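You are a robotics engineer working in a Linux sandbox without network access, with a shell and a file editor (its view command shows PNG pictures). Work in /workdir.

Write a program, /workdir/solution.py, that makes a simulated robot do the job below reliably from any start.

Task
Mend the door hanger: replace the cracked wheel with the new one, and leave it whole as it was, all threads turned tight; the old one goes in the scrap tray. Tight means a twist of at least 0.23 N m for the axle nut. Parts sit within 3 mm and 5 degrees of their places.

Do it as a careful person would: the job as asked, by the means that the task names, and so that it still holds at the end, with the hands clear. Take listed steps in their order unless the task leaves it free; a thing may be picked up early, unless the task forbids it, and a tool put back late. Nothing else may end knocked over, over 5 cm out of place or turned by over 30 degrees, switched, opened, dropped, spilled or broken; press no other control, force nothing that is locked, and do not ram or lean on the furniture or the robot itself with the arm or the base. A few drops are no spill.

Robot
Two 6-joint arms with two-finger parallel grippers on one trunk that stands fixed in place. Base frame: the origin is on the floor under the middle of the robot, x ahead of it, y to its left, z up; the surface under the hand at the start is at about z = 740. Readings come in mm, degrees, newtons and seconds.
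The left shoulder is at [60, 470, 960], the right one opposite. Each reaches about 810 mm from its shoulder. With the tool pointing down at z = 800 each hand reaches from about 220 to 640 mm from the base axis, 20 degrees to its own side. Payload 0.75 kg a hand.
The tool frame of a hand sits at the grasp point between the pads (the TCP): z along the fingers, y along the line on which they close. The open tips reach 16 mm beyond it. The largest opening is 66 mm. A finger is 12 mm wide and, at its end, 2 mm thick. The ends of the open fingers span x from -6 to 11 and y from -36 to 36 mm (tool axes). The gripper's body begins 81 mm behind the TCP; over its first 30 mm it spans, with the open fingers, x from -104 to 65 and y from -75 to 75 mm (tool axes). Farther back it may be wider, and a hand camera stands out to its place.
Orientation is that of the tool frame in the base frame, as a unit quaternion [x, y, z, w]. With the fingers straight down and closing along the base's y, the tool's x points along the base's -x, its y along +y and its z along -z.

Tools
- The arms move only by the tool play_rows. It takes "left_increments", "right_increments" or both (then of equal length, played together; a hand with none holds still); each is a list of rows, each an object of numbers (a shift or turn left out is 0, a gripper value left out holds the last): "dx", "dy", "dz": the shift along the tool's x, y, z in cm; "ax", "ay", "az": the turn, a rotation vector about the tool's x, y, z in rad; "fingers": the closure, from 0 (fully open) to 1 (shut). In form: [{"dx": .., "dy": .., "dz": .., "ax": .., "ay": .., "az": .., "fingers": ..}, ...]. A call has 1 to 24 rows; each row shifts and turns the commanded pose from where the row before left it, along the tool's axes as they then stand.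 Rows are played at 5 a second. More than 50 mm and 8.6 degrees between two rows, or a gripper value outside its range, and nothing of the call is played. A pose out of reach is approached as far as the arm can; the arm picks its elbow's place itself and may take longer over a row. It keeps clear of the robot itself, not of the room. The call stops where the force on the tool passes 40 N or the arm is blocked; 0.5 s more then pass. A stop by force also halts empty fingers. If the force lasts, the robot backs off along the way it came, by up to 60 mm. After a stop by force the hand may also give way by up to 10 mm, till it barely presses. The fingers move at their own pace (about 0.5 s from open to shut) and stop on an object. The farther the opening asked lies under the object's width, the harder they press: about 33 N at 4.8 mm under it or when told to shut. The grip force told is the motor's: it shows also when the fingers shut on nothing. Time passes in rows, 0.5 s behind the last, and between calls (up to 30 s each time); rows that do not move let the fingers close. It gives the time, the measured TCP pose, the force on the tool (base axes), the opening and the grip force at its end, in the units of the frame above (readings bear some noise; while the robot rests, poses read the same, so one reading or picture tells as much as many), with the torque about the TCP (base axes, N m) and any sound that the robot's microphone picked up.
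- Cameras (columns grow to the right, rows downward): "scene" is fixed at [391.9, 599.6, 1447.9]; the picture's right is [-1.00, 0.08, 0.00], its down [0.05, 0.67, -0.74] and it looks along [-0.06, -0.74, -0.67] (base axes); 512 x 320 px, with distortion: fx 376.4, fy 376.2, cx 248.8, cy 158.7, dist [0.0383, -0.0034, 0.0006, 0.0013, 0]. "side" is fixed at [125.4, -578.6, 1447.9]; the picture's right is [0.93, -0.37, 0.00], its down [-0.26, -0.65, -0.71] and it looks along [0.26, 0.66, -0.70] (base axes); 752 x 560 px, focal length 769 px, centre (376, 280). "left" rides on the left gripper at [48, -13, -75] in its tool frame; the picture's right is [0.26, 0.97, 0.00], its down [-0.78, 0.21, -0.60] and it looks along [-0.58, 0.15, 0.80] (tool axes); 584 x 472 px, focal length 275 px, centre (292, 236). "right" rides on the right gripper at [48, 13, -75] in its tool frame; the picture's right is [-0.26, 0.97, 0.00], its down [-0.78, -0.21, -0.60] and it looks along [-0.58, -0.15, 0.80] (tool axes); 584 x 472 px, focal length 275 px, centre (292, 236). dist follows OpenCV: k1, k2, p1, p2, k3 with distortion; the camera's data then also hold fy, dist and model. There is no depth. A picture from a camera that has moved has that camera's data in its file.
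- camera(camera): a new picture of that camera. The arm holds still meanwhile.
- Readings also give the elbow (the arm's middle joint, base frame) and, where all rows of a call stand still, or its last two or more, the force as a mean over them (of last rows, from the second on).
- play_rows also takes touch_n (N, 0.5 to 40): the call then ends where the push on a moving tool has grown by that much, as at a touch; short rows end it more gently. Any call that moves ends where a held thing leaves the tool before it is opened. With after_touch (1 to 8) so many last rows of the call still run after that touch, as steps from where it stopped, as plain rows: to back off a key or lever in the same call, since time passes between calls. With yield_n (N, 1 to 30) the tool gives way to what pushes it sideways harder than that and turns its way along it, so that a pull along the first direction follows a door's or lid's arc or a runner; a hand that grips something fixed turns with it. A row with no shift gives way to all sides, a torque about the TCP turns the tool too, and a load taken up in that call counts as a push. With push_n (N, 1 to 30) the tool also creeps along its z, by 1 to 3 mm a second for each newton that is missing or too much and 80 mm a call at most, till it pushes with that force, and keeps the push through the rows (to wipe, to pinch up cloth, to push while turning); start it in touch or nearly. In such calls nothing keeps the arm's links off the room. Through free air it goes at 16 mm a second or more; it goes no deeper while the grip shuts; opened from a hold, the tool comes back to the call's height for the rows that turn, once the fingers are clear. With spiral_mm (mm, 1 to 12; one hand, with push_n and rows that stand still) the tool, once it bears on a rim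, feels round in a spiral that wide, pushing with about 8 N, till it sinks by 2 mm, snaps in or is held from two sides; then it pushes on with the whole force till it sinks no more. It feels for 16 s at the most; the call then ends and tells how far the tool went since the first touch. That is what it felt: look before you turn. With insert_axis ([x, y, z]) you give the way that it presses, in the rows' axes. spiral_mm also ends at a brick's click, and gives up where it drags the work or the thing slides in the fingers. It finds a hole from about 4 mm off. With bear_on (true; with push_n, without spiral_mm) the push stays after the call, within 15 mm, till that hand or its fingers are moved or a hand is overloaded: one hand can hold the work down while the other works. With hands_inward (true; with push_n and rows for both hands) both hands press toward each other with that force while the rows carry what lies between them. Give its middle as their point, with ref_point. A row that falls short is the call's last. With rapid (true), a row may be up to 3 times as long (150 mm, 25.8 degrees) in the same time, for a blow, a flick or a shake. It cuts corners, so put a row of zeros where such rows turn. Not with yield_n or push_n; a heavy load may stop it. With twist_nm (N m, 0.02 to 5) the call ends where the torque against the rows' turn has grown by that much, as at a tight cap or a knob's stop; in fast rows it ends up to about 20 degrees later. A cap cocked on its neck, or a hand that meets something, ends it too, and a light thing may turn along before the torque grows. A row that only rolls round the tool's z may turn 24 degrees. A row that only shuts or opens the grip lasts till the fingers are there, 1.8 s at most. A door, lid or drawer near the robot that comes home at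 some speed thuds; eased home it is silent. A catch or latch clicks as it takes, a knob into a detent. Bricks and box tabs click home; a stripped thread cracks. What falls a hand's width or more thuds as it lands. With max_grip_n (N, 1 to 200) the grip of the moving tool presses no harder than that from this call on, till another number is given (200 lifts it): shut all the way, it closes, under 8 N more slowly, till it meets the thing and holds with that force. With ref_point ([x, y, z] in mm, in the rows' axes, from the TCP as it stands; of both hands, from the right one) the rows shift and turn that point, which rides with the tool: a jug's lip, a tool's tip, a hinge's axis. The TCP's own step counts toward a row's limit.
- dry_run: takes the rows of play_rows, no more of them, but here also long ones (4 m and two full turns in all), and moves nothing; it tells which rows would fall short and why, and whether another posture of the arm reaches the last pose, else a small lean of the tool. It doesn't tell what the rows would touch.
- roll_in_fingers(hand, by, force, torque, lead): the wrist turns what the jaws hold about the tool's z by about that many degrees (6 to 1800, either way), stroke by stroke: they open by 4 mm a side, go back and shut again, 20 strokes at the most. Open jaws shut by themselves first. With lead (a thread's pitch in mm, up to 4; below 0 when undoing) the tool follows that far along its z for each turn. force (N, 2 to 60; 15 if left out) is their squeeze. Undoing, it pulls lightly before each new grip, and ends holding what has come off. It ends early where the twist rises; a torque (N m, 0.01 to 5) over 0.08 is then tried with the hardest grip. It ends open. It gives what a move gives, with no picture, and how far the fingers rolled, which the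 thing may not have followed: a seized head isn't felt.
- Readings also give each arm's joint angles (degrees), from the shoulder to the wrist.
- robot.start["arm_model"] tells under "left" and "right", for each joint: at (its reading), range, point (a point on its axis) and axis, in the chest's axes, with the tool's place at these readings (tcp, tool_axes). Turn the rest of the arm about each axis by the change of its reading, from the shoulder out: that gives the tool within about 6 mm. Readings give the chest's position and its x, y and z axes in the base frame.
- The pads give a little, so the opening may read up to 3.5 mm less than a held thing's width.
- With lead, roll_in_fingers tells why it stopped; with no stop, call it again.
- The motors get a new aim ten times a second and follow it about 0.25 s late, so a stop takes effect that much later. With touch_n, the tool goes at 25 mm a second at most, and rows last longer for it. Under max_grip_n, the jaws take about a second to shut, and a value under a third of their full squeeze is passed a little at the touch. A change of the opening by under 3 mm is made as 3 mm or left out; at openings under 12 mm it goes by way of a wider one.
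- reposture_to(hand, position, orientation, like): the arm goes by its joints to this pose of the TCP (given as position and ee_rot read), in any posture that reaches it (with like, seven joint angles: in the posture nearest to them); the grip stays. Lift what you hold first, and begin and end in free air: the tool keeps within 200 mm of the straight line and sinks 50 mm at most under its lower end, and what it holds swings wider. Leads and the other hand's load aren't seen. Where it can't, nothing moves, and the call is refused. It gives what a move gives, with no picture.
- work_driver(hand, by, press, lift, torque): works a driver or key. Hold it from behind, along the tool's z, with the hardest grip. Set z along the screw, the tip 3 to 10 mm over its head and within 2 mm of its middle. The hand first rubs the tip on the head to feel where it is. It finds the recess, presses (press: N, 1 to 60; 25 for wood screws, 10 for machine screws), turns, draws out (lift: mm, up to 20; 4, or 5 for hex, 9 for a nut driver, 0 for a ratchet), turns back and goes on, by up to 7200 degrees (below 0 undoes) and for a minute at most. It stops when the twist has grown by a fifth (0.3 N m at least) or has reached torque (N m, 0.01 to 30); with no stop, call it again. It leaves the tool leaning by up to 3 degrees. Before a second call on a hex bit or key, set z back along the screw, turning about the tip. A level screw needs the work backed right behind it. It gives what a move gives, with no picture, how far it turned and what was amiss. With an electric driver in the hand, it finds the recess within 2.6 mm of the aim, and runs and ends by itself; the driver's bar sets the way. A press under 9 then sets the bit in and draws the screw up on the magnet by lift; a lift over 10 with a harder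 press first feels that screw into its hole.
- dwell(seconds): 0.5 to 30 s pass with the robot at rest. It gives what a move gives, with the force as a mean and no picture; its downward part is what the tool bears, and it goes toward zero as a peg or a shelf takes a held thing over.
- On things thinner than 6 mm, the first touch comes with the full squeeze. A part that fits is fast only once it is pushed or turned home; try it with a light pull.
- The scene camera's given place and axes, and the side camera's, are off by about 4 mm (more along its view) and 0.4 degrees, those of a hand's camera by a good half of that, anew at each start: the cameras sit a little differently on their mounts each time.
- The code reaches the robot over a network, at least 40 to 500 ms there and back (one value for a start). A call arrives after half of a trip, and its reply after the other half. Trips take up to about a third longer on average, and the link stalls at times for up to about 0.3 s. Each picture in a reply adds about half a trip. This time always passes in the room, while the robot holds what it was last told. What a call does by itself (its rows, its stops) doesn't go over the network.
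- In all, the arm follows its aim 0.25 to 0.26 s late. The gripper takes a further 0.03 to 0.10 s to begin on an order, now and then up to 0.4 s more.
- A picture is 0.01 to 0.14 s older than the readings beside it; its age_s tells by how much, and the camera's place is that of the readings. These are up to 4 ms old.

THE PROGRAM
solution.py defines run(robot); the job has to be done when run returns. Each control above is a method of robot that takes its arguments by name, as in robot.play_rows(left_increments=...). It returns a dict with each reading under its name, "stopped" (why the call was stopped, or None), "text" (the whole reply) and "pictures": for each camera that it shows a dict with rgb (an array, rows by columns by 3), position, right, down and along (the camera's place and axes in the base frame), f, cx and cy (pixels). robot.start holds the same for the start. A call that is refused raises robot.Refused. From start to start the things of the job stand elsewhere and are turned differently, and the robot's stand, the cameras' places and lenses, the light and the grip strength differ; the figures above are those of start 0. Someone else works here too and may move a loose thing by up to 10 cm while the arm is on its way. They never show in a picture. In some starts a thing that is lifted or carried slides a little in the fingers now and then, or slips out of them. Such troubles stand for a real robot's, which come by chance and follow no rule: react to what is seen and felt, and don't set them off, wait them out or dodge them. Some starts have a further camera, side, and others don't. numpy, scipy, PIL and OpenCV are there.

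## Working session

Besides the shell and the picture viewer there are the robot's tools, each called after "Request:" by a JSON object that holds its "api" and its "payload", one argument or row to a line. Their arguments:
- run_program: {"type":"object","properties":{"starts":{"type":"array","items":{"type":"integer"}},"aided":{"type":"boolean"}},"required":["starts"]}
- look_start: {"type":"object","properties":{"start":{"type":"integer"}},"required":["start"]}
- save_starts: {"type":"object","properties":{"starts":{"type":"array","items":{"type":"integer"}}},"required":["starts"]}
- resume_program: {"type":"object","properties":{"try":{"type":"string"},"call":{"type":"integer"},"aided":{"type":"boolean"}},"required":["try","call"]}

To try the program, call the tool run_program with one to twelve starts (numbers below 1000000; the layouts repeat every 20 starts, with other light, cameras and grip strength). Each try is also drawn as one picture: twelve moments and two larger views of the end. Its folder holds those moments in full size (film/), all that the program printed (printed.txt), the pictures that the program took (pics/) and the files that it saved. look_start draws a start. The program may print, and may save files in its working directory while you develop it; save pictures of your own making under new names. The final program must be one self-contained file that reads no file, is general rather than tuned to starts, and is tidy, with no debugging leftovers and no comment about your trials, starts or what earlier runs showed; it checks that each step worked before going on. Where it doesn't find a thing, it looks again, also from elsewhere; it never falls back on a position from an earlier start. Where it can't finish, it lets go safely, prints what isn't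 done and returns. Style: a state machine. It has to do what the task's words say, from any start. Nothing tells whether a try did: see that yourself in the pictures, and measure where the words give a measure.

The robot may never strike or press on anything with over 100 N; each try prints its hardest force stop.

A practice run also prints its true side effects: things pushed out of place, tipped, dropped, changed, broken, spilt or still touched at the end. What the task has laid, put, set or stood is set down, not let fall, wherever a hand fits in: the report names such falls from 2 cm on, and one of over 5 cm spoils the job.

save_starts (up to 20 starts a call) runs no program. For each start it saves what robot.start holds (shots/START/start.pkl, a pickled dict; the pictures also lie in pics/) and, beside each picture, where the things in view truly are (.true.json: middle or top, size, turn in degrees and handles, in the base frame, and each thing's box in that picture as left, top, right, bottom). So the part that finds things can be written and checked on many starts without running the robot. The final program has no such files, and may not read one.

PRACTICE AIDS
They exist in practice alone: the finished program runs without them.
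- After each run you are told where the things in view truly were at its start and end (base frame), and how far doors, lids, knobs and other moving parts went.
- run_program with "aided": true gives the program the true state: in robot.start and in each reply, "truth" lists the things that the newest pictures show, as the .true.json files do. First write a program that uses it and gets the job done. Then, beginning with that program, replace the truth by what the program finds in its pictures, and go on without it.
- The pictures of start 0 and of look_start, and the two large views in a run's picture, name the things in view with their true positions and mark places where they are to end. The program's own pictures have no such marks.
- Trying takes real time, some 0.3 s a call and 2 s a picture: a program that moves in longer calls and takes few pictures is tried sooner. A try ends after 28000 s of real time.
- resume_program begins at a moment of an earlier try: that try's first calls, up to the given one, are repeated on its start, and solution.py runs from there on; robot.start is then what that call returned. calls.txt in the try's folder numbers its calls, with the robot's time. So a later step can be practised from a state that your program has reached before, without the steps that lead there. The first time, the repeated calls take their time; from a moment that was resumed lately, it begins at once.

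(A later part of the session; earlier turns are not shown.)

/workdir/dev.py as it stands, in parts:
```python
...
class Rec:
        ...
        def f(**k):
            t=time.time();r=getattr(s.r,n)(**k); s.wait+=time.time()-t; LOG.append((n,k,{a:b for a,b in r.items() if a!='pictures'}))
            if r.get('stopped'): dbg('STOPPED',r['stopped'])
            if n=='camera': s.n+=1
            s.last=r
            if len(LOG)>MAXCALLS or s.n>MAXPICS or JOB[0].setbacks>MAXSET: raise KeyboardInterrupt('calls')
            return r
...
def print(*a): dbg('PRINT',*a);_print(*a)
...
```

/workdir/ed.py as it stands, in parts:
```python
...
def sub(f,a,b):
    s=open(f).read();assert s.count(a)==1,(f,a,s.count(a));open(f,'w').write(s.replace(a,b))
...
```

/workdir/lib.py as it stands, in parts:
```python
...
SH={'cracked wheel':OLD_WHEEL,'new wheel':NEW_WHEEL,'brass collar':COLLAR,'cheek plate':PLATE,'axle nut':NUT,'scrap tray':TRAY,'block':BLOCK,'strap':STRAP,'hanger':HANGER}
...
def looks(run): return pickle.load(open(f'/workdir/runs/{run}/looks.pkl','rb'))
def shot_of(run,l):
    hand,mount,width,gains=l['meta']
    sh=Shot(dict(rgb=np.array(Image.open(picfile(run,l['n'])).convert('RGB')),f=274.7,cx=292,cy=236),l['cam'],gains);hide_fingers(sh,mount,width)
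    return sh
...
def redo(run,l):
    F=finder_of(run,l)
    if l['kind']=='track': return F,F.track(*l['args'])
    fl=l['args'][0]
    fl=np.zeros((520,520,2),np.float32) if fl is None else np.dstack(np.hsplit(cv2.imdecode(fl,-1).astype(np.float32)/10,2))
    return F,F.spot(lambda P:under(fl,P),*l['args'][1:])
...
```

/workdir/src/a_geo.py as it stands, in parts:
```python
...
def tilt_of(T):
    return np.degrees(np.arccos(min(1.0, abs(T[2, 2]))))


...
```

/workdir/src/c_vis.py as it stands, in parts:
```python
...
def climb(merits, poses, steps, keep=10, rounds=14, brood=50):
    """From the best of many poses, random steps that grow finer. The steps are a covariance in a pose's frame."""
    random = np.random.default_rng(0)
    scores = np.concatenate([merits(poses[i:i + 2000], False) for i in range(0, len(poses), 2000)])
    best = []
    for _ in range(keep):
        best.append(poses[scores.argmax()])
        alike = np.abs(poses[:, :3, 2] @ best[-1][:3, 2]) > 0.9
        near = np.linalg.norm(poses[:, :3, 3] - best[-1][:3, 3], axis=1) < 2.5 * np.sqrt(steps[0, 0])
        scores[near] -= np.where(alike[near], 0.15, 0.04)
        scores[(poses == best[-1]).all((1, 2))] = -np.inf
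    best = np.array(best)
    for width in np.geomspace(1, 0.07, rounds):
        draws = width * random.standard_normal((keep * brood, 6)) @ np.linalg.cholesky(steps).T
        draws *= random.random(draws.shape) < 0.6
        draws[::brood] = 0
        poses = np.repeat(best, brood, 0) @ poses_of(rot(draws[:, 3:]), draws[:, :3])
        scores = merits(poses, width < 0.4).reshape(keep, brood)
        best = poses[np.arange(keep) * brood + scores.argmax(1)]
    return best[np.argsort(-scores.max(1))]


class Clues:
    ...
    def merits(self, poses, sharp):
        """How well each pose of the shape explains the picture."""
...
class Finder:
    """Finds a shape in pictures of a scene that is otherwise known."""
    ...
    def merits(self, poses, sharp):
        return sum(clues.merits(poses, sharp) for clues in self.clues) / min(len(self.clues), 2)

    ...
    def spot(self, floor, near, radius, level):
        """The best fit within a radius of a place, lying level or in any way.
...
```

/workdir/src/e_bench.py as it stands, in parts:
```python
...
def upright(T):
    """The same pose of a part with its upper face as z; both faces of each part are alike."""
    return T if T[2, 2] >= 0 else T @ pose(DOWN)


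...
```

```bash
cd /workdir && cat dev.py x2.py x3.py lg.sh st.sh ed.py lib.py t24.py
```

```text
# ---- DEV
import pickle, time, traceback
np.set_printoptions(precision=2,suppress=True,linewidth=250)
LOG=[];DBG=[];LOOKS=[];JOB=[];T0=time.time()
def dbg(*a):
    DBG.append('[%d] '%(len(LOG)-1)+' '.join(str(round(float(x),2)) if isinstance(x,(float,np.floating)) else str(x) for x in a))
def say(*a): dbg(*a);print(DBG[-1])
class Rec:
    def __init__(s,robot): s.r=robot; s.start=robot.start; s.Refused=robot.Refused; s.last=robot.start; s.n=0; s.wait=0; LOG.append(('start',{},robot.start))
    def __getattr__(s,n):
        def f(**k):
            t=time.time();r=getattr(s.r,n)(**k); s.wait+=time.time()-t; LOG.append((n,k,{a:b for a,b in r.items() if a!='pictures'}))
            if r.get('stopped'): dbg('STOPPED',r['stopped'])
            if n=='camera': s.n+=1
            s.last=r
            if len(LOG)>MAXCALLS or s.n>MAXPICS or JOB[0].setbacks>MAXSET: raise KeyboardInterrupt('calls')
            return r
        return f
MAXCALLS=2200;MAXPICS=150;MAXSET=10
NAMES={id(OLD_WHEEL):'cracked wheel',id(NEW_WHEEL):'new wheel',id(COLLAR):'brass collar',id(PLATE):'cheek plate',id(NUT):'axle nut',id(TRAY):'scrap tray',id(BLOCK):'block',id(STRAP):'strap',id(HANGER):'hanger'}
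def true_of(shape,T):
    r=JOB[0].robot;A=[t['centre'] for t in r.start.get('truth',[]) if t['name']=='cracked wheel']
    c=[(np.array(t['centre'])-[A[0][0],A[0][1],740],t['tilt']) for t in r.last.get('truth',[]) if t['name']==NAMES[id(shape)]] if A else []
    return min(c,key=lambda x:np.linalg.norm(x[0]-T[:3,3])) if c else None
def hook(cls,name,after=None,before=None):
    f=getattr(cls,name)
    def g(s,*a,**k):
        b=before(s,*a,**k) if before else None
        r=f(s,*a,**k)
        if after: after(s,r,b,*a,**k)
        return r
    setattr(cls,name,g)
for _n in 'survey search pick carry set_down fit confirm unscrew screw inspect recover give_up finish drag start_nut'.split():
    if hasattr(Job,_n): hook(Job,_n,before=lambda s,n=_n:dbg('==',n,s.part and s.part.name,s.target,s.arm.hand,'t=%d'%(time.time()-T0)))
DEPTH=[0]
def _rec(kind,s,r,args):
    tr=true_of(s.shape,r.T)
    dbg('  ',kind,NAMES[id(s.shape)],'pic',[x.n for x in s.shots],'share',r.share,'merit',r.merit,r.T[:3,3],'tilt',tilt_of(r.T),'yaw',yaw_of(r.T),*(('ERR',apply(r.T,s.shape.middle)-tr[0],tr[1]) if tr else ()))
    LOOKS.append(dict(kind=kind,shots=[dict(n=x.n,cam=x.camera,meta=x.meta) for x in s.shots],shape=NAMES[id(s.shape)],scene=[(NAMES[id(a)],T.copy()) for a,T in s.scene],args=args,T=r.T,share=r.share,merit=r.merit,truth=tr))
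def _in(s,*a,**k): DEPTH[0]+=1
def _out(s,r,b,floor,near,radius,level):
    DEPTH[0]-=1;fl=getattr(getattr(floor,'__self__',None),'floors',None);_rec('spot',s,r,(None if fl is None else cv2.imencode('.png',(np.hstack([fl[...,0],fl[...,1]])*10).astype(np.uint16))[1],near,radius,level))
hook(Finder,'spot',_out,_in)
hook(Finder,'track',lambda s,r,b,*a:DEPTH[0] or _rec('track',s,r,a))
def _shot(s,r,b,p): r.n=s.robot.n;r.meta=(s.hand,s.mount,s.width,np.copy(s.gains))
hook(Arm,'shot',_shot)
hook(Arm,'learn',lambda s,r,b,seen,w:dbg('   learn',s.hand,'pic',s.robot.n,'res',apply(inv(s.expect(s.joints)[0])@seen,[0,0,74])-[0,0,74],'moved',(s.at-b)[:3,3],np.degrees(s.errors[:6]),s.errors[6:9],np.degrees(s.errors[9])),lambda s,*a:s.at)
hook(Workshop,'refit_strap',lambda s,r,b,sh:dbg('   strap',s.strap[:2,3],yaw_of(s.strap)))
hook(Arm,'settle',lambda s,r,b,*a,**k:dbg('   settled',len(LOG)-b,r),lambda s,*a,**k:len(LOG))
hook(Arm,'go',lambda s,r,b,*a,**k:dbg('   go',a[-1][:3,3],'miss',s.miss(a[-1]),'F',s.reading('mean force'),'w',s.width))
hook(Arm,'sway',lambda s,r,b,*a,**k:k and dbg('   sway',s.at[:3,3],'F',s.reading('mean force')))
hook(Arm,'roll',lambda s,r,b,d,**k:dbg('   roll',d,'twist',s.twist,'torque',s.torque,'w',s.width,s.at[:3,3],'F',s.reading('mean force')))
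hook(Arm,'grip',lambda s,r,b,w:dbg('   grip',w,r,s.reading('gripper_force')))
hook(Workshop,'fly',lambda s,r,b,arm,g:dbg('   fly',arm.hand,g[:3,3],'yaw',yaw_of(g),'lean',tilt_of(g),'slack',arm.slack(g),'at',arm.at[:3,3]))
hook(Job,'best_grasp',lambda s,r,b,*a:dbg('   grasp',s.target,r[0],r[1] and (r[1].hand,r[2][:3,3],round(yaw_of(r[2])),round(tilt_of(r[2]))),'%.1fs'%(time.time()-b)),lambda *a:time.time())
hook(Job,'__init__',before=lambda s,r:JOB.append(s))
_run=run;_print=print
def print(*a): dbg('PRINT',*a);_print(*a)
def run(robot):
    robot=Rec(robot)
    try: _run(robot)
    except BaseException: print(traceback.format_exc()[-(30 if 'KeyboardI' in traceback.format_exc() else 900):])
    finally:
        j=JOB[0];print('calls',len(LOG),'pics',robot.n,'real',int(time.time()-T0),'wait',int(robot.wait),'undone',len(j.undone()))
        t=j.terrain();cv2.imwrite('map.png',np.dstack([j.chart.bare*120,np.clip(t.feared*2,0,255),np.clip(t.floors[...,0]*2,0,255)]).astype(np.uint8))
        pickle.dump(LOG,open('log.pkl','wb'));pickle.dump(LOOKS,open('looks.pkl','wb'));open('dbg.txt','w').write('\n'.join(DBG)+'\n')
import zlib,copy
SNAPS={}
def _snap(s):
    r,f=s.robot,s.fresh;st=s.arms[0].state;pics=st.pop('pictures',None)
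    s.robot=None;s.fresh=[]
    for a in s.arms: a.robot=None
    d={k:v for k,v in s.__dict__.items() if k in('strap','surveyed','rounds')}
    d['parts']=[{k:v for k,v in p.__dict__.items() if k!='shape'} for p in s.parts+[s.tray]]
    d['arms']=[{k:v for k,v in a.__dict__.items() if k not in('robot','chain','state')} for a in s.arms]
    d['chart']=[s.chart.bare.astype(np.float16),s.chart.overhung.astype(np.float16)];d['arm']=s.arms.index(s.arm)
    SNAPS[len(LOG)-1]=zlib.compress(pickle.dumps(d),1)
    s.robot,s.fresh=r,f
    for a in s.arms: a.robot=r
    pickle.dump(SNAPS,open('snaps.pkl','wb'))
hook(Job,'choose',before=_snap)
def resume_from(run,call):
    def survey(s):
        d=pickle.loads(zlib.decompress(pickle.load(open(f'/workdir/runs/{run}/snaps.pkl','rb'))[call]))
        for p,x in zip(s.parts+[s.tray],d.pop('parts')): p.__dict__.update(x)
        for a,x in zip(s.arms,d.pop('arms')): a.__dict__.update(x)
        s.chart.bare,s.chart.overhung=[x.astype(np.float32) for x in d.pop('chart')];s.arm=s.arms[d.pop('arm')];s.out=[s.arm];s.__dict__.update(d)
        s.arm.play(PAUSE)
        return 'choose'
    Job.survey=survey
    first=pickle.load(open(f'/workdir/runs/{run}/log.pkl','rb'))[0][2];_init=Job.__init__
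    def init(s,robot): robot.start={**first,**robot.start};_init(s,robot)
    Job.__init__=init
MAXCALLS=1700;MAXPICS=170;MAXSET=16
DROPS=[0];RND=[]
_send=Arm.send
def send(s,rows,**o):
    j=JOB[0]
    if not RND: RND.append(np.random.default_rng(int(abs(s.robot.start['left_position'][0]*1000+s.robot.start['right_position'][1]*77))))
    import inspect
    st=[f.function for f in inspect.stack(0)]
    if j.held and DROPS[0]<4 and len(rows)>5 and 'carry' in st and len(rows)>8 and RND[0].random()<(0.25 if j.held in j.nuts else 0.5 if j.held is j.plate else 0.3):
        k=RND[0].integers(1,len(rows)-5);DROPS[0]+=1
        _send(s,rows[:k]+[{'fingers':closure(s.width+8)}],**o);_send(s,[{'fingers':1.0}]+PAUSE)
        return 'TEST: let go of '+j.held.name+' at '+str(s.at[:3,3].round())
    return _send(s,rows,**o)
Arm.send=send
MAXCALLS=1500;MAXPICS=170;MAXSET=10
RND=[];DRAGGED=[]
_pick=Job.pick
def pick(s):
    if not RND: RND.append(np.random.default_rng(int(abs(s.robot.start['left_position'][0]*1000+s.robot.start['right_position'][1]*77))))
    if s.on_bench(s.part) and s.part not in DRAGGED:
        DRAGGED.append(s.part)
        if RND[0].random()<(0.7 if s.part is s.plate else 0.3): print('TEST: drag',s.part.name);return 'drag'
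    return _pick(s)
Job.pick=pick
#!/bin/sh
# lg.sh run from to : compact log
awk -v a=$2 -v b=$3 '{n=substr($1,2)+0} n>=a&&n<=b' /workdir/runs/$1/dbg.txt | grep -v "${4:-strap \[}" | sed 's/ moved.*//; s/  */ /g' | cut -c1-170
#!/bin/sh
grep "==\|PRINT" /workdir/runs/$1/dbg.txt | cut -c1-90 | awk '{printf "%s | ", $0} END{print ""}' | sed 's/== //g; s/the //g; s/ t=[0-9]*//g; s/ left / L /g; s/ right / R /g; s/cheek //g; s/ wheel//g'
A,B,C,D,E_,F=['/workdir/src/'+x+'.py' for x in 'a_geo b_shapes c_vis d_arm e_bench f_job'.split()]
def sub(f,a,b):
    s=open(f).read();assert s.count(a)==1,(f,a,s.count(a));open(f,'w').write(s.replace(a,b))
def between(f,a,b,new):
    s=open(f).read();assert s.count(a)==1,(f,a,s.count(a));i=s.index(a);j=s.index(b,i) if b else len(s);open(f,'w').write(s[:i]+new+s[j:])
import glob,pickle,json,os,sys
for f in sorted(glob.glob('/workdir/src/[a-f]_*.py')): exec(open(f).read())
from PIL import Image
np.set_printoptions(precision=2,suppress=True,linewidth=220)
def dbg(*a): pass
class R: pass
def load(run,cal=None,s0=None,hand='right'):
    L=pickle.load(open(f'/workdir/runs/{run}/log.pkl','rb'))
    r=R();r.start=pickle.load(open(f'/workdir/runs/{s0 or run}/log.pkl','rb'))[0][2]
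    st=dict(r.start);a=Arm(r,hand,st)
    a.errors,a.mount,a.cov=pickle.load(open(f'/workdir/runs/{cal or run}/cal.pkl','rb'))[:3]
    files=sorted(f for f in glob.glob(f'/workdir/runs/{run}/pics/*.png') if not os.path.basename(f).startswith('000'))
    out={};i=0
    for n,k,rep in L[1:]:
        if n=='camera':
            f=files[i];i+=1;j=json.load(open(f[:-4]+'.json'))
            pic=dict(rgb=np.array(Image.open(f).convert('RGB')),f=274.7,cx=292,cy=236)
            out[int(os.path.basename(f)[:3])]=(pic,a.at,a.width)
        else: st.update(rep)
    return a,out
def ring_pts(r,z,at=(0,0),n=72):
    t=np.linspace(0,2*np.pi,n,endpoint=False);return np.c_[at[0]+r*np.cos(t),at[1]+r*np.sin(t),np.full(n,z)]
def zoom(sh,pts,c,half,S=6,gain=1):
    x0,y0=int(c[0]-half),int(c[1]-half)
    im=cv2.warpAffine(sh.rgb,np.array([[S,0,-S*x0],[0,S,-S*y0]],float),(2*half*S,2*half*S),flags=cv2.INTER_CUBIC)
    im=np.clip(255*(np.maximum(im,0)/255.)**(1/gain),0,255).astype(np.uint8)
    for P in pts:
        for p in (sh.project(P)-[x0,y0])*S: cv2.circle(im,(int(round(p[0])),int(round(p[1]))),1,(0,255,255),-1)
    return im
def show(sh,items,half=None,S=4,gain=1.3,scene=[]):
    pts=[apply(sh.view@T,sh.outline(s,T,scene)[0]) for s,T in items]
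    s,T=items[0];h=sh.project(apply(sh.view@T,s.hull));c=(h.min(0)+h.max(0))/2
    sh.rgb=np.clip(sh.smooth,0,255)
    return zoom(sh,pts,c,half or 60,S,gain)
SH={'cracked wheel':OLD_WHEEL,'new wheel':NEW_WHEEL,'brass collar':COLLAR,'cheek plate':PLATE,'axle nut':NUT,'scrap tray':TRAY,'block':BLOCK,'strap':STRAP,'hanger':HANGER}
def picfile(run,n): return sorted(f for f in glob.glob(f'/workdir/runs/{run}/pics/*.png') if not os.path.basename(f).startswith('000'))[n-1]
def looks(run): return pickle.load(open(f'/workdir/runs/{run}/looks.pkl','rb'))
def shot_of(run,l):
    hand,mount,width,gains=l['meta']
    sh=Shot(dict(rgb=np.array(Image.open(picfile(run,l['n'])).convert('RGB')),f=274.7,cx=292,cy=236),l['cam'],gains);hide_fingers(sh,mount,width)
    return sh
def finder_of(run,l): return Finder([shot_of(run,x) for x in l['shots']],SH[l['shape']],[(SH[n],T) for n,T in l['scene']])
def redo(run,l):
    F=finder_of(run,l)
    if l['kind']=='track': return F,F.track(*l['args'])
    fl=l['args'][0]
    fl=np.zeros((520,520,2),np.float32) if fl is None else np.dstack(np.hsplit(cv2.imdecode(fl,-1).astype(np.float32)/10,2))
    return F,F.spot(lambda P:under(fl,P),*l['args'][1:])
_G={}
def regain(run,l):
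    if run not in _G:
        r=R();r.start=pickle.load(open(f'/workdir/runs/{run}/log.pkl','rb'))[0][2];st=dict(r.start);_G[run]={}
        for h in MOUNTS:
            a=Arm(r,h,st);a.adjust_camera(r.start['pictures'][h]);_G[run][h]=a.gains
    for x in l['shots']: x['meta']=x['meta'][:3]+(_G[run][x['meta'][0]],)
    return l
from lib import *
import time
def job_of(run,upto=None):
    r=R();r.start=pickle.load(open(f'/workdir/runs/{run}/log.pkl','rb'))[0][2];j=Job(r)
    A=[t['centre'] for t in r.start['truth'] if t['name']=='cracked wheel'][0]
    for a in j.arms: a.move_world(shift(A[0],A[1]))
    done=set();LL=looks(run)[:upto]
    for l in LL:
        for x in l['shots'] if l['shape']!='hanger' else []:
            if x['n'] in done: continue
            done.add(x['n']);j.chart.enter(shot_of(run,x),[(SH[n],T) for n,T in l['scene']]+[(SH[l['shape']],l['T'])]*(l['kind']=='track'),14 if x['meta'][2]<60 else 2)
    l=LL[-1];free=j.parts+[j.tray]
    for n,T in l['scene'][2:]+[(l['shape'],l['T'])]:
        p=next(p for p in free if p.shape is SH[n]);free.remove(p);p.expect(T,1,1);j.part=p
    j.arm=j.arms[0];return j
if __name__=='__main__':
  for run in sys.argv[1:]:
    j=job_of(run);t=time.time();c,p,a,w=j.best_drag();print(j.part.name,j.part.T[:3,3],c,p[:3,3],tilt_of(p),yaw_of(p),a.hand,w,time.time()-t)
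```

```bash
cd /workdir && cat src/d_arm.py src/e_bench.py
```

```text
# ---------------------------------------------------------------- an arm

DOWN = np.diag([-1.0, 1.0, -1.0])
BENCH = 740.0
OPENING = 66.0
TIP = 16.0
STANCES = np.array(list(product(range(0, 55, 6), range(0, 360, 20))))
PAUSE = [{'dz': 0.0}] * 4
RIGHT_MOUNT = pose(rot(np.radians([-25.66, -33.39, 100.79])), [47.7, 12.67, -75.0])
MOUNTS = {'right': RIGHT_MOUNT, 'left': np.diag([1.0, -1, 1, 1]) @ RIGHT_MOUNT @ np.diag([-1.0, 1, 1, 1])}
GIVE = np.radians([0.35, 0.48, 0.3, 0.7, 0.38, 2.0])  # how far each joint trails its aim, per N m
FRICTION = np.array([[-0.22, -3.2, -1.3, -0.06, -0.29, -0.02], [0.22, 1.8, 1.0, 0.07, 0.28, 0.02]])
STIFFER = np.array([0, 0.85, 0.5, 0, 0, 0])  # the share of the give that is gone when the tool is pressed down
DOUBT = np.r_[np.radians([1.0, 0.5, 0.5, 3, 3, 6]), 30, 30, 8, np.radians(10)]
STILL = np.radians([0.03, 0.08, 0.08, 0.04, 0.04, 0.15])  # smaller joint steps are not worth a full push


class Setback(Exception):
    """A step did not go as planned."""


def closure(width):
    return float(np.clip(1 - width / OPENING, 0, 1))


class Chain:
    """Kinematics of the six joints, in the base frame."""

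    def __init__(self, start, hand):
        model, chest = start['arm_model'][hand], np.array(start['chest position'])
        self.used = [i for i, axis in enumerate(model['axis']) if np.linalg.norm(axis) > 0.5]
        self.zero = np.radians(model['at'])[self.used]
        self.limits = np.radians(model['range'])[self.used]
        self.points = np.array(model['point'])[self.used] + chest
        self.axes = unit(np.array(model['axis'])[self.used])
        self.tool = pose(rot(rotvec(np.array(model['tool_axes']).T)), model['tcp'] + chest)
        self.shoulder = self.points[1]
        self.hand_length = np.linalg.norm(self.tool[:3, 3] - self.points[4])
        self.span = np.linalg.norm(np.diff(self.points[[1, 2, 4]], axis=0), axis=1).sum()

    def forward(self, q):
        """The tool's pose and its Jacobian."""
        T, axes, points = np.eye(4), [], []
        for axis, point, R in zip(self.axes, self.points, rot(self.axes * (q - self.zero)[:, None])):
            axes.append(T[:3, :3] @ axis)
            points.append(apply(T, point))
            T = T @ pose(R, point - R @ point)
        T = T @ self.tool
        return T, np.vstack([np.cross(axes, T[:3, 3] - np.array(points)).T, np.transpose(axes)])

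    def inverse(self, goal, q):
        for _ in range(40):
            T, J = self.forward(q)
            step = np.linalg.lstsq(J, np.r_[goal[:3, 3] - T[:3, 3], rotvec(goal[:3, :3] @ T[:3, :3].T)], None)[0]
            size = np.abs(step).max()
            q = q + step * min(1.0, 0.15 / (size + 1e-12))
            if size < 1e-5:
                break
        return q


class Arm:
    """Moves one soft arm by its readings, and learns from its camera where the readings truly put it."""

    def __init__(self, robot, hand, state):
        self.robot, self.hand, self.state = robot, hand, state
        self.state[f'{hand}_mean force'] = state[f'{hand}_wrist_force']
        self.chain = Chain(robot.start, hand)
        self.mount, self.gains = MOUNTS[hand], 1.0
        self.load = 0.0
        self.forget()

    def forget(self):
        """Starts the estimate afresh: six joint offsets, then the world's place and turn in the base frame."""
        self.belief = np.r_[np.zeros(6), 0, 0, BENCH, 0]
        self.errors, self.cov, self.sightings = self.belief.copy(), np.diag(DOUBT ** 2), []

    # ---- readings

    def reading(self, name):
        return np.array(self.state[f'{self.hand}_{name}'], float)

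    @property
    def width(self):
        return float(self.reading('grip_width'))

    @property
    def joints(self):
        """The joint readings, made finer by the pose reading."""
        q = np.radians(self.reading('joint angles')[self.chain.used])
        T, J = self.chain.forward(q)
        turn = Rotation.from_quat(self.reading('ee_rot')).as_matrix()
        miss = np.r_[self.reading('position') - T[:3, 3], rotvec(turn @ T[:3, :3].T)]
        weight = np.repeat([0.15, 0.001], 3) ** -2.0
        return q + np.linalg.solve(J.T @ (J * weight[:, None]) + np.eye(6) / 0.0005 ** 2, J.T @ (weight * miss))

    def torques(self, q, force=None, torque=None):
        """What the motors give beyond the arm's weight: friction, and the load on the tool."""
        T, J = self.chain.forward(q)
        wrist = J[:3] + np.cross(J[3:].T, -self.chain.hand_length * T[:3, 2]).T
        if force is None:
            force, torque = self.reading('mean force'), self.reading('wrist_torque')
        return -wrist.T @ force / 1000 - J[3:].T @ torque

    def aim_for(self, q, torque):
        """The commanded pose at which the joints rest at these angles with these torques."""
        T = self.chain.forward(q)[0]
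        out = np.linalg.norm((T[:3, 3] - self.chain.hand_length * T[:3, 2] - self.chain.shoulder)[:2])
        sag = np.radians([0, 1.0 - 0.0026 * out, 0, 0, 0, 0])
        return self.chain.forward(q + sag + GIVE * (torque - STIFFER * np.maximum(torque - FRICTION[1], 0)))[0]

    # ---- where the arm truly is

    @property
    def world(self):
        """The world's pose in the base frame."""
        return pose(rot([0, 0, self.errors[9]]), self.errors[6:9])

    def place(self, q):
        return inv(self.world) @ self.chain.forward(q + self.errors[:6])[0]

    @property
    def at(self):
        return self.place(self.joints)

    def solve(self, goal, q):
        return self.chain.inverse(self.world @ goal, q + self.errors[:6]) - self.errors[:6]

    def expect(self, q):
        """The world's pose in the camera, and how it moves with the errors."""
        T, J = self.chain.forward(q + self.errors[:6])
        back = inv(self.world)
        slope = np.zeros((6, 10))
        slope[:, :6] = -adjoint(back @ shift(*T[:3, 3])) @ J
        slope[:3, 6:9], slope[5, 9] = back[:3, :3], 1
        return inv(back @ T @ self.mount), slope

    def move_world(self, T):
        """Puts the world's frame on the bench at a pose that is given in the present one."""
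        T = self.world @ T
        self.belief[[6, 7, 9]] = self.errors[[6, 7, 9]] = *T[:2, 3], np.radians(yaw_of(T))

    def learn(self, seen, weight):
        """Takes in the world's pose as the camera sees it now."""
        self.sightings.append((self.joints, seen, weight))
        for _ in range(3 if len(self.sightings) < 5 else 1):
            info, pull = np.diag(DOUBT ** -2.0), (self.belief - self.errors) / DOUBT ** 2
            for q, seen, weight in self.sightings:
                T, slope = self.expect(q)
                miss = motion(inv(T) @ seen)
                weighed = slope.T @ weight / (1 + (len(self.sightings) > 4) * (miss @ weight @ miss) / 40)
                info, pull = info + weighed @ slope, pull + weighed @ miss
            self.cov = np.linalg.inv(info)
            self.errors = self.errors + self.cov @ pull

    @property
    def shoulder(self):
        return apply(inv(self.world), self.chain.shoulder)

    def slack(self, goals):
        """By how many millimetres the arm is longer than each pose needs."""
        wrists = goals[..., :3, 3] - self.chain.hand_length * goals[..., :3, 2]
        return self.chain.span - np.linalg.norm(wrists - self.shoulder, axis=-1)

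    def leaned(self, goal, deg, about=None):
        """The pose with the wrist tipped toward the shoulder."""
        return turned(goal, rot(np.radians(deg) * unit(np.cross(goal[:3, 3] - self.shoulder, UP))), about)

    def pointing_at(self, target, distance):
        """Poses of every turn and of many leans that point the hand at a place."""
        return np.array([self.leaned(pose(rz(yaw) @ DOWN, target), lean) for lean, yaw in STANCES]) @ shift(z=-distance)

    def within_reach(self, goal, slack=12.0, about=None):
        for deg in range(60):
            if self.slack(self.leaned(goal, deg, about)) >= slack:
                return self.leaned(goal, deg, about)
        raise Setback('a place is out of reach')

    def posture(self, goal):
        """The joints for a pose, or None where they would come near their limits."""
        links, q = self.chain, self.chain.zero.copy()
        now, then = ((T[:3, 3] - links.shoulder) * [1, 1, 0] for T in (links.tool, self.world @ goal))
        q[0] += turn_onto(now, then) @ links.axes[0]
        q[5] += np.radians(yaw_of(goal) - yaw_of(self.place(q))) * np.sign(links.axes[5, 2])
        q = np.radians(wrap(np.degrees(self.solve(goal, q))))
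        room = np.minimum(q - links.limits[:, 0], links.limits[:, 1] - q).min()
        there = np.abs(self.place(q) - goal).max() < 0.01
        return q if there and room > np.radians(5) and abs(q[3]) < np.radians(80) else None

    def near(self, goal):
        """Whether a pose lies about under the hand, with no long way round for the wrist."""
        q = self.posture(goal)
        return q is not None and np.hypot(*self.miss(goal)[:2]) < 20 and abs(q - self.joints)[5] < np.radians(40)

    @property
    def twist(self):
        """The last joint's angle; anticlockwise as seen from behind the hand counts positive."""
        return np.degrees(self.joints[5]) * -np.sign(self.chain.axes[5] @ self.chain.tool[:3, 2])

    @property
    def torque(self):
        """How hard the hand twists what it holds."""
        return abs(self.torques(self.joints)[5])

    # ---- moving

    def send(self, rows, **options):
        reply = self.robot.play_rows(**{f'{self.hand}_increments': rows}, **options)
        self.state.update({f'{hand}_mean force': reply[f'{hand}_wrist_force'] for hand in MOUNTS}, **reply)
        return reply['stopped'] or 'would meet' in reply['text'] and "the robot's own body is in the way"

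    def play(self, rows, **options):
        """Plays rows and tells whether they were stopped by the torque."""
        for first in range(0, len(rows), 24):
            stopped = self.send(rows[first:first + 24], **options)
            if stopped:
                self.send(PAUSE)
                if 'torque grew' in stopped:
                    return True
                raise Setback(stopped)
        return False

    def drive(self, path, width=None, push=0.0, **options):
        """Takes the joints through a path, aiming each far enough ahead to overcome its friction."""
        q = self.joints
        torque = self.torques(q)
        aim, rows = self.aim_for(q, torque), []
        for goal in path:
            low, high = FRICTION + self.torques(goal, (push - self.load) * UP, np.zeros(3))
            way, middle = np.clip((goal - q) / STILL, -1, 1), (low + high) / 2
            edge = np.where(way > 0, np.clip(torque, high, 2 * high - middle), np.clip(torque, 2 * low - middle, low))
            torque = middle + np.abs(way) * (edge - middle)
            target, q = self.aim_for(goal, torque), goal
            step = motion(inv(aim) @ target)
            count = int(max(np.linalg.norm(step[:3]) / 48, np.degrees(np.linalg.norm(step[3:])) / 8.4)) + 1
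            for left in range(count, 0, -1):
                step = motion(inv(aim) @ target) / left
                aim = aim @ nudge(step)
                rows.append(dict(zip(('dx', 'dy', 'dz', 'ax', 'ay', 'az'), map(float, step / [10, 10, 10, 1, 1, 1]))))
        if width is not None:
            rows[0]['fingers'] = closure(width)
        self.play(rows + PAUSE, **options)

    def roll(self, deg, pace=23.0, **options):
        """Turns the last joint alone."""
        count = int(abs(deg) / pace) + 1
        return self.play([{'az': float(-np.radians(deg) / count)}] * count, **options)

    def go(self, *goals, pace=20.0, **options):
        """Straight lines through the poses."""
        q, path = self.joints, []
        here = self.place(q)
        for goal in goals:
            goal = self.within_reach(goal, 3)
            move, turn = goal[:3, 3] - here[:3, 3], rotvec(goal[:3, :3] @ here[:3, :3].T)
            count = int(max(np.linalg.norm(move) / pace, np.degrees(np.linalg.norm(turn)) / 7)) + 1
            for share in np.arange(1, count + 1) / count:
                q = self.solve(pose(rot(share * turn) @ here[:3, :3], here[:3, 3] + share * move), q)
                path.append(q)
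            here = goal
        self.drive(path, **options)

    def rise(self, mm, **options):
        """Goes straight up by about so much, or a little more."""
        goal = shift(z=mm) @ self.at
        for _ in range(3):
            if self.miss(goal)[2] > 4:
                self.go(goal, **options)

    def miss(self, goal):
        T = self.at
        return np.r_[goal[:3, 3] - T[:3, 3], np.degrees(rotvec(goal[:3, :3] @ T[:3, :3].T))]

    def sway(self, steps, **options):
        """Small level moves (x, y and a turn in degrees, each from here) by the wrist alone, which is finer."""
        q = self.joints
        J = np.kron(np.eye(2), self.world[:3, :3].T) @ self.chain.forward(q + self.errors[:6])[1]
        steps = np.linalg.solve(J[[0, 1, 5], 3:], (np.array(steps) * [1, 1, np.pi / 180]).T).T
        self.drive([q + np.r_[0, 0, 0, step] for step in steps], **options)

    def settle(self, goal, across=0.4, height=1.0, tilt=1.0, turn=0.5, tries=12):
        """Corrects until the tool is there; the last sideways steps are left to the wrist."""
        for attempt in range(tries):
            miss = self.miss(goal)
            off = miss / (1 + 0.07 * attempt)
            if abs(off[2]) > height or np.hypot(*off[3:5]) > tilt or np.hypot(*off[:2]) > 2.5 + across:
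                self.drive([self.solve(goal, self.joints)])
            elif np.hypot(*off[:2]) > across or abs(off[5]) > turn:
                self.sway([miss[[0, 1, 5]]])
            else:
                break
        return self.miss(goal)

    def grip(self, width):
        self.play([{'fingers': closure(width)}] + PAUSE)
        return self.width

    # ---- its camera

    def shot(self, picture):
        shot = Shot(picture, self.at @ self.mount, self.gains)
        hide_fingers(shot, self.mount, self.width)
        return shot

    def shoot(self):
        return self.shot(self.robot.camera(camera=self.hand)['pictures'][self.hand])

    def adjust_camera(self, picture):
        """Takes the camera's place from the fingers, and its colour balance from the bench under the hand."""
        self.mount = fit_mount(picture, self.width, MOUNTS[self.hand])[0]
        shot = self.shot(picture)
        bench = np.stack(np.meshgrid(np.arange(290, 430, 5), np.arange(-300, 300, 5), BENCH), -1).reshape(-1, 3)
        px = shot.project(apply(shot.view @ inv(self.world), bench))
        colours = sample(shot.smooth, px)[sample(shot.clear, px) > 0.99]
        redness = tone(colours)[:, 1]
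        self.gains *= PAINTS['table'][0] / colours[np.abs(redness - np.quantile(redness, 0.35)) < 0.06].mean(0)


# ---------------------------------------------------------------- the bench and the parts

CELL, EXTENT = 2.0, 520.0
CELLS = np.stack(np.meshgrid(*[np.arange(-EXTENT, EXTENT, CELL)] * 2, 0.0), -1)[:, :, 0]
# A finger's section at four places: z, its span in x, and its inner and outer face counted from half the opening.
FINGER = np.array([(-72, -30, 27, 8.5, 27), (-45, -23, 23, 6, 25), (-22, -15, 16, 3.8, 18.5), (16, -1.3, 8.4, 0, 2.1)])
STAND_FRONT, STAND_TOP = 205.0, 845.0  # the robot's own stand, in the base frame
PAD = 3.3  # the middle of the fingertips along the tool's x


def hand_points(opening):
    """Points on those sides of a hand that could meet something."""
    slabs = [((-24, 24, 3), (-78, 78, 11), -74), ((30, 68, 3), (-24, 24, 4), -72), ((-112, -30, 6), (-26, 26, 4), -95),
             ((-45, 45, 3), (-45, 45, 3), -150), ((-45, 45, 3), (-45, 45, 3), -200)]
    for z in (16, 12, 7, 1, -6, -14, -22, -33, -45, -60):
        x0, x1, inner, outer = (np.interp(z, FINGER[:, 0], column) for column in FINGER.T[1:])
        slabs += [((x0, x1, 4), (side * (opening / 2 + inner), side * (opening / 2 + outer), 2), z) for side in (1, -1)]
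    return np.vstack([np.stack(np.meshgrid(np.linspace(*x), np.linspace(*y), z), -1).reshape(-1, 3) for x, y, z in slabs])


def under(chart, P):
    return sample(chart, (P[..., :2] + EXTENT) / CELL)


def distance_to(mask):
    return CELL * cv2.distanceTransform((~mask).astype(np.uint8), cv2.DIST_L2, 5).clip(0, EXTENT)


def heights_of(scene):
    heights = np.zeros(CELLS.shape[:2], np.float32)
    for shape, T in scene:
        middle = apply(T, shape.middle)
        near = cv2.inRange(CELLS[..., :2], middle[:2] - shape.radius, middle[:2] + shape.radius) > 0
        eye = np.r_[middle[:2], 1e5]
        rays = unit(CELLS[near] - eye)
        heights[near] = np.maximum(heights[near], eye[2] + shape.hit(apply(inv(T), eye), rays @ T[:3, :3])[0] * rays[:, 2])
    return heights


class Chart:
    """Where pictures showed the bench bare, and where they showed something at the height of an overhanging tool."""

    def __init__(self):
        self.bare, self.overhung = np.zeros((2,) + CELLS.shape[:2], np.float32)

    def enter(self, shot, scene, margin):
        """Takes in a picture, but for the known scene and a margin of so many pixels round it."""
        open_to_view = shot.clear * (grow(shot.render(scene)[1], margin) == 0)
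        like_bench = likeness(blur(shot.tones, 1), PAINT_INDEX['table'])

        def at_height(z):
            P = apply(shot.view, CELLS + z * UP)
            px, near = shot.project(P), (P[..., 2] > 20) & (np.linalg.norm(P, axis=2) < 2 * shot.camera[2, 3])
            return near & (sample(open_to_view, px) > 0.99), sample(like_bench, px) > 0.4

        shows, bare = at_height(0)
        self.bare[shows] = np.where(bare, 1, 0.75 * self.bare)[shows]
        shows, bare = at_height(22)
        strange, close = shows & ~bare, np.linalg.norm(CELLS - shot.camera[:3, 3], axis=2) < 200
        votes = 2 * grow(blur(strange, 0.7) > 0.4, 3) + 2 * close * grow(blur(strange, 2.5) > 0.8, 4) - 1
        self.overhung = np.clip(self.overhung + shows * votes, -2, 2)

    def block(self, place, radius):
        """Notes that something was felt at a place."""
        there = np.linalg.norm((CELLS - place)[..., :2], axis=2) < radius
        self.bare[there], self.overhung[there] = 0, 2


class Terrain:
    """What a hand must keep off: the known scene, and all of the bench that hasn't been seen bare."""

    def __init__(self, chart, scene, left_out, world):
        heights, ahead = heights_of(scene), apply(world, CELLS)[..., 0]
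        gap = distance_to(heights + heights_of(left_out) > 0)
        known = (chart.bare > 0.5) | (gap < 5)
        depth = distance_to(known & (distance_to(distance_to(blur(known, 1.5) < 0.5) > 14) < 30))
        unknown = distance_to(depth > 5) < 6
        # Unknown things are taken to be low, but beyond the block they may rise steeply.
        tallest = 45 + 2 * np.maximum(ahead - apply(world, BLOCK.hull)[:, 0].max(), 0)
        heights[ahead < STAND_FRONT] = STAND_TOP - BENCH
        overhangs = 28 * ((chart.overhung > 0) & (gap > 20))
        feared = np.max([heights, overhangs, unknown * np.minimum(20 + 2 * depth, tallest)], 0)
        self.solid, self.feared, self.wide = grow(heights, 1), grow(feared, 2), grow(feared, 7)
        self.room, self.clutter = distance_to(feared > 0), blur(feared > heights, 10)
        self.floors = np.dstack([-grow(-heights, 2), self.feared])
        self.floors[(distance_to(depth > 70) < 70) | (ahead < STAND_FRONT)] = OFF_BENCH

    def floor(self, P):
        return under(self.floors, P)

    def costs(self, arm, poses, opening, rise=0.0):
        """How awkward each pose of a hand is, for reach, lean and closeness; endless where it can't be taken."""
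        slack = np.minimum(arm.slack(poses), arm.slack(shift(z=rise) @ poses))
        lean = np.degrees(np.arccos(np.clip(-poses[:, 2, 2], -1, 1)))
        costs = np.maximum(40 - slack, 0) / 25 + lean / 30 + (lean / 28) ** 2 + 0.1 * (1 - poses[:, :3, 0] @ arm.at[:3, 0])
        able = (slack > 6) & (slack < 400) & (lean < 55)
        if able.any():
            P = apply_all(poses[able], hand_points(opening))
            solid, feared = ((under(chart, P) - P[..., 2]).max(1) for chart in (self.solid, self.feared))
            costs[able] += np.where(solid > -0.3, np.inf, 0.15 * np.maximum(feared, 0))
        return np.where(able, costs, np.inf)


def cheapest(arm, poses, costs, sweep=0.0):
    """The cost and the pose of the best choice that the joints allow, also when turned by the sweep."""
    for i in np.argsort(costs)[:min(40, np.isfinite(costs).sum())]:
        ends = [arm.posture(turned(poses[i], rz(deg))) for deg in {0.0, sweep}]
        if all(q is not None for q in ends) and abs(ends[0][5] - ends[-1][5]) < np.pi:
            return costs[i], poses[i]
    return np.inf, None


def upright(T):
    """The same pose of a part with its upper face as z; both faces of each part are alike."""
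    return T if T[2, 2] >= 0 else T @ pose(DOWN)


class Part:
    """A loose thing and what is believed of it. It looks the same after each turn by its step, in degrees."""

    def __init__(self, name, shape, seat=None, step=15, width=0.0, weight=0.1):
        self.name, self.shape, self.seat, self.width, self.weight = name, shape, seat, width, weight
        self.turns = np.array([pose(rz(deg)) for deg in range(0, 360, step)])
        self.half, self.opening = shape.high[2], min(width + 11, OPENING)
        self.bores, self.bore_radii = raised(shape.solids[0].bores[:, :2], 0), shape.solids[0].bores[:, 2]
        self.T, self.cov = np.eye(4), np.eye(6)
        self.lost, self.half_hidden, self.tight, self.setbacks, self.stops = True, False, False, 0, 0

    def expect(self, T, mm, deg):
        self.T, self.cov, self.lost = T, spread(mm, deg), False

    def grips(self):
        """Kinds of grip across the rim, each with its cost and the hand's poses in the part's frame."""
        standing = bool(tilt_of(self.T) > 45)
        leans = [0, 8, -8, 16, -16, 25, -25, 35, -35, 45, -45] + [65, -65, 89, -89] * standing
        if self.shape is PLATE:
            spots = [(abs(aside) / 12, pose(rz(90)) @ shift(x=aside)) for aside in (0, 22, -22)]
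        else:
            spots = [(0, np.eye(4))] + [(2, pose(rz(30)))] * (standing and self.shape is NUT)
        for lean, shallow, (cost, spot) in product(leans, (0, 1.5, 3), spots):
            hand = spot @ pose(rot([0, np.radians(lean), 0]) @ DOWN) @ shift(-PAD, 0, self.half - 1.5 - shallow - TIP)
            yield cost + 2 * shallow / self.half, self.turns @ hand

    def tipped(self, hand):
        """For a grip that can't lay the part flat, the hand's pose that sets it on its rim, to settle from there."""
        R = rot(turn_onto(-hand[:3, 2], UP) * (1 - 40 / max(tilt_of(hand), 40)))
        lowest = (np.vstack([self.shape.feet, apply(hand, hand_points(self.opening))]) @ R[2]).min()
        return pose(R, -(lowest + self.half) * UP) @ hand
```

```bash
cd /workdir && ls runs | tail -14; ls runs/032_start103; cat runs/032_start103/printed.txt; cat > t33.py <<'EOF'
from lib import *
import resource,time
def rss(): return resource.getrusage(resource.RUSAGE_SELF).ru_maxrss//1024
print('base',rss())
run=sys.argv[1]
for l in looks(run):
    if l['kind']=='spot':
        t=time.time();F,f=redo(run,l);print(l['shape'],len(l['shots']),rss(),round(time.time()-t,1),round(f.share,2),round(f.merit,2));del F
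EOF
python3 t33.py 032_start104
```

```text
030_start113
030_start114
032_start103
032_start104
032_start107
032_start110
032_start113
032_start115
032_start116
032_start117
032_start118
032_start119
032_start129
032_start133
calls.txt
film
film.png
pics
printed.txt
snaps.pkl
solution.py
base 93
hanger 1 251 2.9 0.98 0.47
hanger 1 251 3.2 0.99 0.63
hanger 1 251 2.7 1.0 0.69
new wheel 8 420 9.1 0.84 1.4
scrap tray 9 420 7.9 0.76 1.22
new wheel 2 420 3.1 0.76 0.85
brass collar 2 420 1.6 0.94 1.0
cheek plate 2 420 2.1 0.99 1.01
```

```bash
cd /workdir && python3 - <<'EOF'
from ed import *
sub(C,"merits(poses[i:i + 2000], False) for i in range(0, len(poses), 2000)]","merits(poses[i:i + 500], False) for i in range(0, len(poses), 500)]")
EOF
python3 t33.py 032_start104; python3 - <<'EOF'
from lib import *
for n,s in SH.items(): print(n,len(s.skin),len(s.feet),len(s.creases),round(s.radius,1))
EOF
cat t32.py
```

```text
base 93
hanger 1 251 2.7 0.98 0.47
hanger 1 251 3.6 0.99 0.63
hanger 1 251 2.6 1.0 0.69
new wheel 8 417 8.3 0.84 1.4
scrap tray 9 417 7.7 0.76 1.22
new wheel 2 417 2.8 0.76 0.85
brass collar 2 417 1.4 0.94 1.0
cheek plate 2 417 2.1 0.99 1.01
cracked wheel 166 77 206 30.7
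new wheel 166 77 206 30.7
brass collar 60 60 64 14.4
cheek plate 118 73 100 52.9
axle nut 50 61 58 10.8
scrap tray 120 82 76 71.7
block 316 84 164 154.3
strap 266 85 150 142.8
hanger 531 88 688 159.1
from lib import *
import collections
O=collections.defaultdict(list)
for run in sorted(x.split('/')[-2] for x in glob.glob('runs/029*/looks.pkl')+glob.glob('runs/03*/looks.pkl')):
    L=looks(run)
    for a,b in zip(L,L[1:]):
        if a['kind']=='spot' and b['kind']=='track' and a['shape']==b['shape'] and a['shape'] in('axle nut','brass collar'):
            ok=bool(b['truth']) and np.linalg.norm(b['T'][:3,3]-b['truth'][0])<6
            O[a['shape'],bool(ok)].append((round(float(b['share']),2),round(float(b['merit']),2)))
for k,v in O.items(): print(k,len(v),sorted(v,reverse=not k[1])[:14])
```

```bash
cd /workdir && cat > t34.py <<'EOF'
from lib import *
import tracemalloc,resource
run='032_start104'
l=[l for l in looks(run) if l['kind']=='spot'][3]
tracemalloc.start()
def m(n): c,p=tracemalloc.get_traced_memory();print(n,c>>20,p>>20,resource.getrusage(resource.RUSAGE_SELF).ru_maxrss>>10);tracemalloc.reset_peak()
sh=[shot_of(run,x) for x in l['shots']];m('shots')
F=Finder(sh,SH[l['shape']],[(SH[n],T) for n,T in l['scene']]);m('finder')
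F.spot(lambda P:0*P[...,:2],*l['args'][1:]);m('spot')
print([(k,[x.dtype for x in v],[x.shape for x in v]) for k,v in F.clues[0].maps.items()],F.clues[0].main_gain.dtype,sh[0].tones.dtype)
EOF
python3 t34.py; python3 t32.py
```

```text
shots 59 65 161
finder 177 201 308
spot 177 258 392
[(False, [dtype('float32'), dtype('float32')], [(1416, 584), (472, 584, 3)]), (True, [dtype('float32'), dtype('float32')], [(1416, 584), (472, 584, 3)])] float32 float32
('brass collar', True) 36 [(0.48, 0.28), (0.48, 0.34), (0.49, 0.3), (0.49, 0.4), (0.49, 0.43), (0.5, 0.44), (0.51, 0.33), (0.52, 0.28), (0.54, 0.33), (0.56, 0.42), (0.59, 0.52), (0.63, 0.49), (0.63, 0.51), (0.63, 0.53)]
('axle nut', True) 23 [(0.76, 1.05), (0.8, 1.06), (0.81, 1.02), (0.81, 1.09), (0.82, 1.07), (0.83, 0.42), (0.83, 0.45), (0.83, 0.88), (0.84, 0.84), (0.84, 0.9), (0.84, 1.06), (0.88, 1.04), (0.9, 0.41), (0.9, 1.11)]
('axle nut', False) 47 [(0.94, 0.49), (0.91, 0.48), (0.79, 0.46), (0.78, 0.56), (0.78, 0.52), (0.76, 0.42), (0.74, 0.39), (0.66, 0.22), (0.65, 0.57), (0.65, 0.44), (0.62, 0.5), (0.61, 0.49), (0.6, 0.21), (0.6, 0.11)]
('brass collar', False) 9 [(0.88, 0.94), (0.74, 0.65), (0.72, 0.65), (0.68, 0.96), (0.68, 0.93), (0.65, 0.68), (0.56, 0.29), (0.5, 0.56), (0.38, 0.28)]
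```

```bash
cd /workdir && cat > t35.py <<'EOF'
from lib import *
for run in sorted(x.split('/')[-2] for x in glob.glob('runs/02[89]*/looks.pkl')+glob.glob('runs/03*/looks.pkl')):
    L=looks(run)
    for i,(a,b) in enumerate(zip(L,L[1:])):
        if a['kind']=='spot' and b['kind']=='track' and a['shape']==b['shape']==sys.argv[1] and b['T'][2,3]<60:
            ok=bool(b['truth']) and np.linalg.norm(b['T'][:3,3]-b['truth'][0])<6
            print(run,i+1,ok,round(b['share'],2),round(b['merit'],2),b['T'][:3,3].round(),round(tilt_of(upright(b['T']))),'dist',round(np.linalg.norm((b['T'][:3,3]-a['args'][1])[:2])),None if ok or not b['truth'] else b['truth'][0].round())
EOF
python3 t35.py 'brass collar'; python3 t35.py 'axle nut' | grep -v False;  python3 t35.py 'axle nut' | grep False | awk '$4+$5>1.0'
```

```text
029_start1 48 True 0.98 0.76 [ 28. -51.  36.] 16 dist 35 None
029_start17 26 True 0.97 1.06 [ -23. -194.    3.] 3 dist 1 None
029_start17 42 True 0.92 1.08 [ -22. -193.    3.] 1 dist 1 None
029_start17 45 True 0.93 1.06 [ -16. -191.    3.] 1 dist 2 None
029_start7 27 True 0.9 0.89 [-112.  -16.   22.] 14 dist 14 None
029_start7 51 True 0.63 0.53 [-95. -13.   6.] 5 dist 3 None
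029_start7 53 True 1.0 0.15 [ 1. -0. 36.] 5 dist 99 None
029_start7 57 True 0.56 0.42 [-96. -14.   7.] 0 dist 98 None
029_start7 86 True 0.63 0.51 [-95. -13.   6.] 2 dist 2 None
029_start7 104 True 0.51 0.33 [-96. -14.   5.] 2 dist 2 None
029_start7 107 True 0.52 0.28 [-96. -14.   5.] 6 dist 1 None
029_start7 110 True 0.49 0.3 [-95. -14.   4.] 3 dist 1 None
029_start7 113 True 0.63 0.49 [-96. -14.   6.] 2 dist 0 None
029_start7 131 True 0.49 0.4 [-96. -14.   5.] 1 dist 1 None
029_start7 134 True 0.5 0.44 [-96. -14.   6.] 7 dist 1 None
029_start7 155 True 0.48 0.34 [-95. -16.   2.] 4 dist 3 None
029_start7 158 True 0.54 0.33 [-96. -14.   6.] 5 dist 2 None
029_start7 161 True 0.48 0.28 [-96. -14.   6.] 2 dist 2 None
029_start7 164 True 0.59 0.52 [-96. -14.   5.] 2 dist 2 None
029_start7 182 True 0.49 0.43 [-96. -14.   5.] 1 dist 2 None
029_start7 187 True 1.0 1.11 [-78. -16.   2.] 16 dist 18 None
030_start102 26 True 0.91 1.13 [-80. -44.   1.] 2 dist 69 None
030_start106 40 True 0.89 1.12 [  20. -117.    1.] 1 dist 7 None
030_start106 44 True 1.0 1.06 [-26. -38.  35.] 14 dist 39 None
030_start106 49 True 1.0 1.07 [-31. -79.  33.] 13 dist 72 None
030_start108 40 True 0.83 0.99 [-37.  32.  31.] 3 dist 8 None
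030_start113 33 True 1.0 1.05 [-24.  43.  36.] 15 dist 6 None
030_start114 26 True 0.96 1.13 [-144.  -92.    1.] 2 dist 26 None
032_start104 41 True 0.98 1.1 [-109. -209.    1.] 1 dist 4 None
032_start110 68 False 0.38 0.28 [-202.  387.   11.] 44 dist 299 [-174. -232.  295.]
032_start110 71 False 0.5 0.56 [-202.  388.   10.] 10 dist 300 [-175. -233.  295.]
032_start110 74 False 0.56 0.29 [-203.  387.   11.] 4 dist 299 [-175. -233.  295.]
032_start110 83 False 0.74 0.65 [-49. 404.  26.] 5 dist 309 None
032_start110 89 False 0.72 0.65 [-49. 404.  26.] 3 dist 309 [ 120. -171.    4.]
032_start110 100 False 0.65 0.68 [-219.  177.   15.] 3 dist 3 None
032_start110 102 False 0.88 0.94 [-219.  177.   15.] 18 dist 3 None
032_start110 114 False 0.68 0.93 [-82. -78.  15.] 10 dist 5 [ 120. -171.    4.]
032_start110 123 True 0.95 1.12 [ 121. -172.    0.] 2 dist 210 None
032_start110 175 False 0.68 0.96 [  11. -193.   12.] 1 dist 1 [-69. -85.  12.]
032_start113 42 True 0.9 1.17 [-82.  56.   1.] 1 dist 80 None
032_start116 66 True 0.94 0.81 [ -45. -346.    1.] 1 dist 355 None
029_start18 65 True 0.9 1.11 [-105. -155.    3.] 1 dist 56 None
029_start19 17 True 0.76 1.05 [-52. -31.   5.] 7 dist 2 None
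029_start4 20 True 0.91 0.95 [  22. -173.    4.] 21 dist 84 None
030_start100 20 True 0.93 0.92 [   3. -108.    6.] 4 dist 3 None
030_start102 53 True 0.84 1.06 [-97. -80.   5.] 1 dist 95 None
030_start109 72 True 0.96 1.08 [-139.   -9.    4.] 0 dist 78 None
030_start113 27 True 1.0 1.02 [   5. -137.    3.] 7 dist 39 None
030_start114 20 True 0.82 1.07 [   2. -131.    3.] 1 dist 2 None
032_start113 54 True 0.8 1.06 [-79. -45.   4.] 12 dist 6 None
032_start113 63 True 0.81 1.02 [ -26. -144.    4.] 2 dist 4 None
032_start116 80 True 0.97 1.06 [-94. -99.   4.] 4 dist 2 None
032_start133 82 True 0.81 1.09 [ -29. -143.    4.] 2 dist 4 None
030_start109 69 False 0.43 0.62 [-184.  -15.   18.] 65 dist 112 [-138.   -9.    4.]
032_start117 60 False 0.65 0.57 [-135.   14.   27.] 71 dist 136 [11. 10. 91.]
032_start117 65 False 0.62 0.5 [-104.  -69.    8.] 87 dist 125 [   3. -140.    4.]
032_start117 104 False 0.94 0.49 [-134.   -1.    9.] 81 dist 63 [ 6. 10. 91.]
032_start117 106 False 0.74 0.39 [-124.  -21.   11.] 73 dist 66 [ 6. 10. 91.]
032_start117 113 False 0.65 0.44 [ -88. -108.   14.] 88 dist 134 [   3. -140.    4.]
032_start117 121 False 0.55 0.49 [ -89. -125.   15.] 79 dist 151 [   3. -140.    4.]
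032_start117 123 False 0.54 0.55 [ -71. -107.   17.] 87 dist 132 [   3. -140.    4.]
032_start117 139 False 0.78 0.56 [-139.   10.   15.] 77 dist 64 [ 6. 10. 91.]
032_start117 146 False 0.78 0.52 [-134.   -8.   22.] 86 dist 86 [ 6. 10. 91.]
032_start117 148 False 0.91 0.48 [-115.  -39.   19.] 78 dist 91 [ 6. 10. 91.]
032_start117 152 False 0.43 0.61 [-148.   22.   10.] 82 dist 98 [ 6. 10. 91.]
032_start117 165 False 0.79 0.46 [-95. -96.  23.] 89 dist 115 [   3. -140.    4.]
032_start117 187 False 0.76 0.42 [-120.  -62.   30.] 74 dist 83 [   3. -140.    4.]
032_start117 189 False 0.61 0.49 [-126.  -33.   17.] 50 dist 80 [ 6. 10. 91.]
032_start117 191 False 0.48 0.55 [-144.    8.   14.] 74 dist 86 [ 6. 10. 91.]
```

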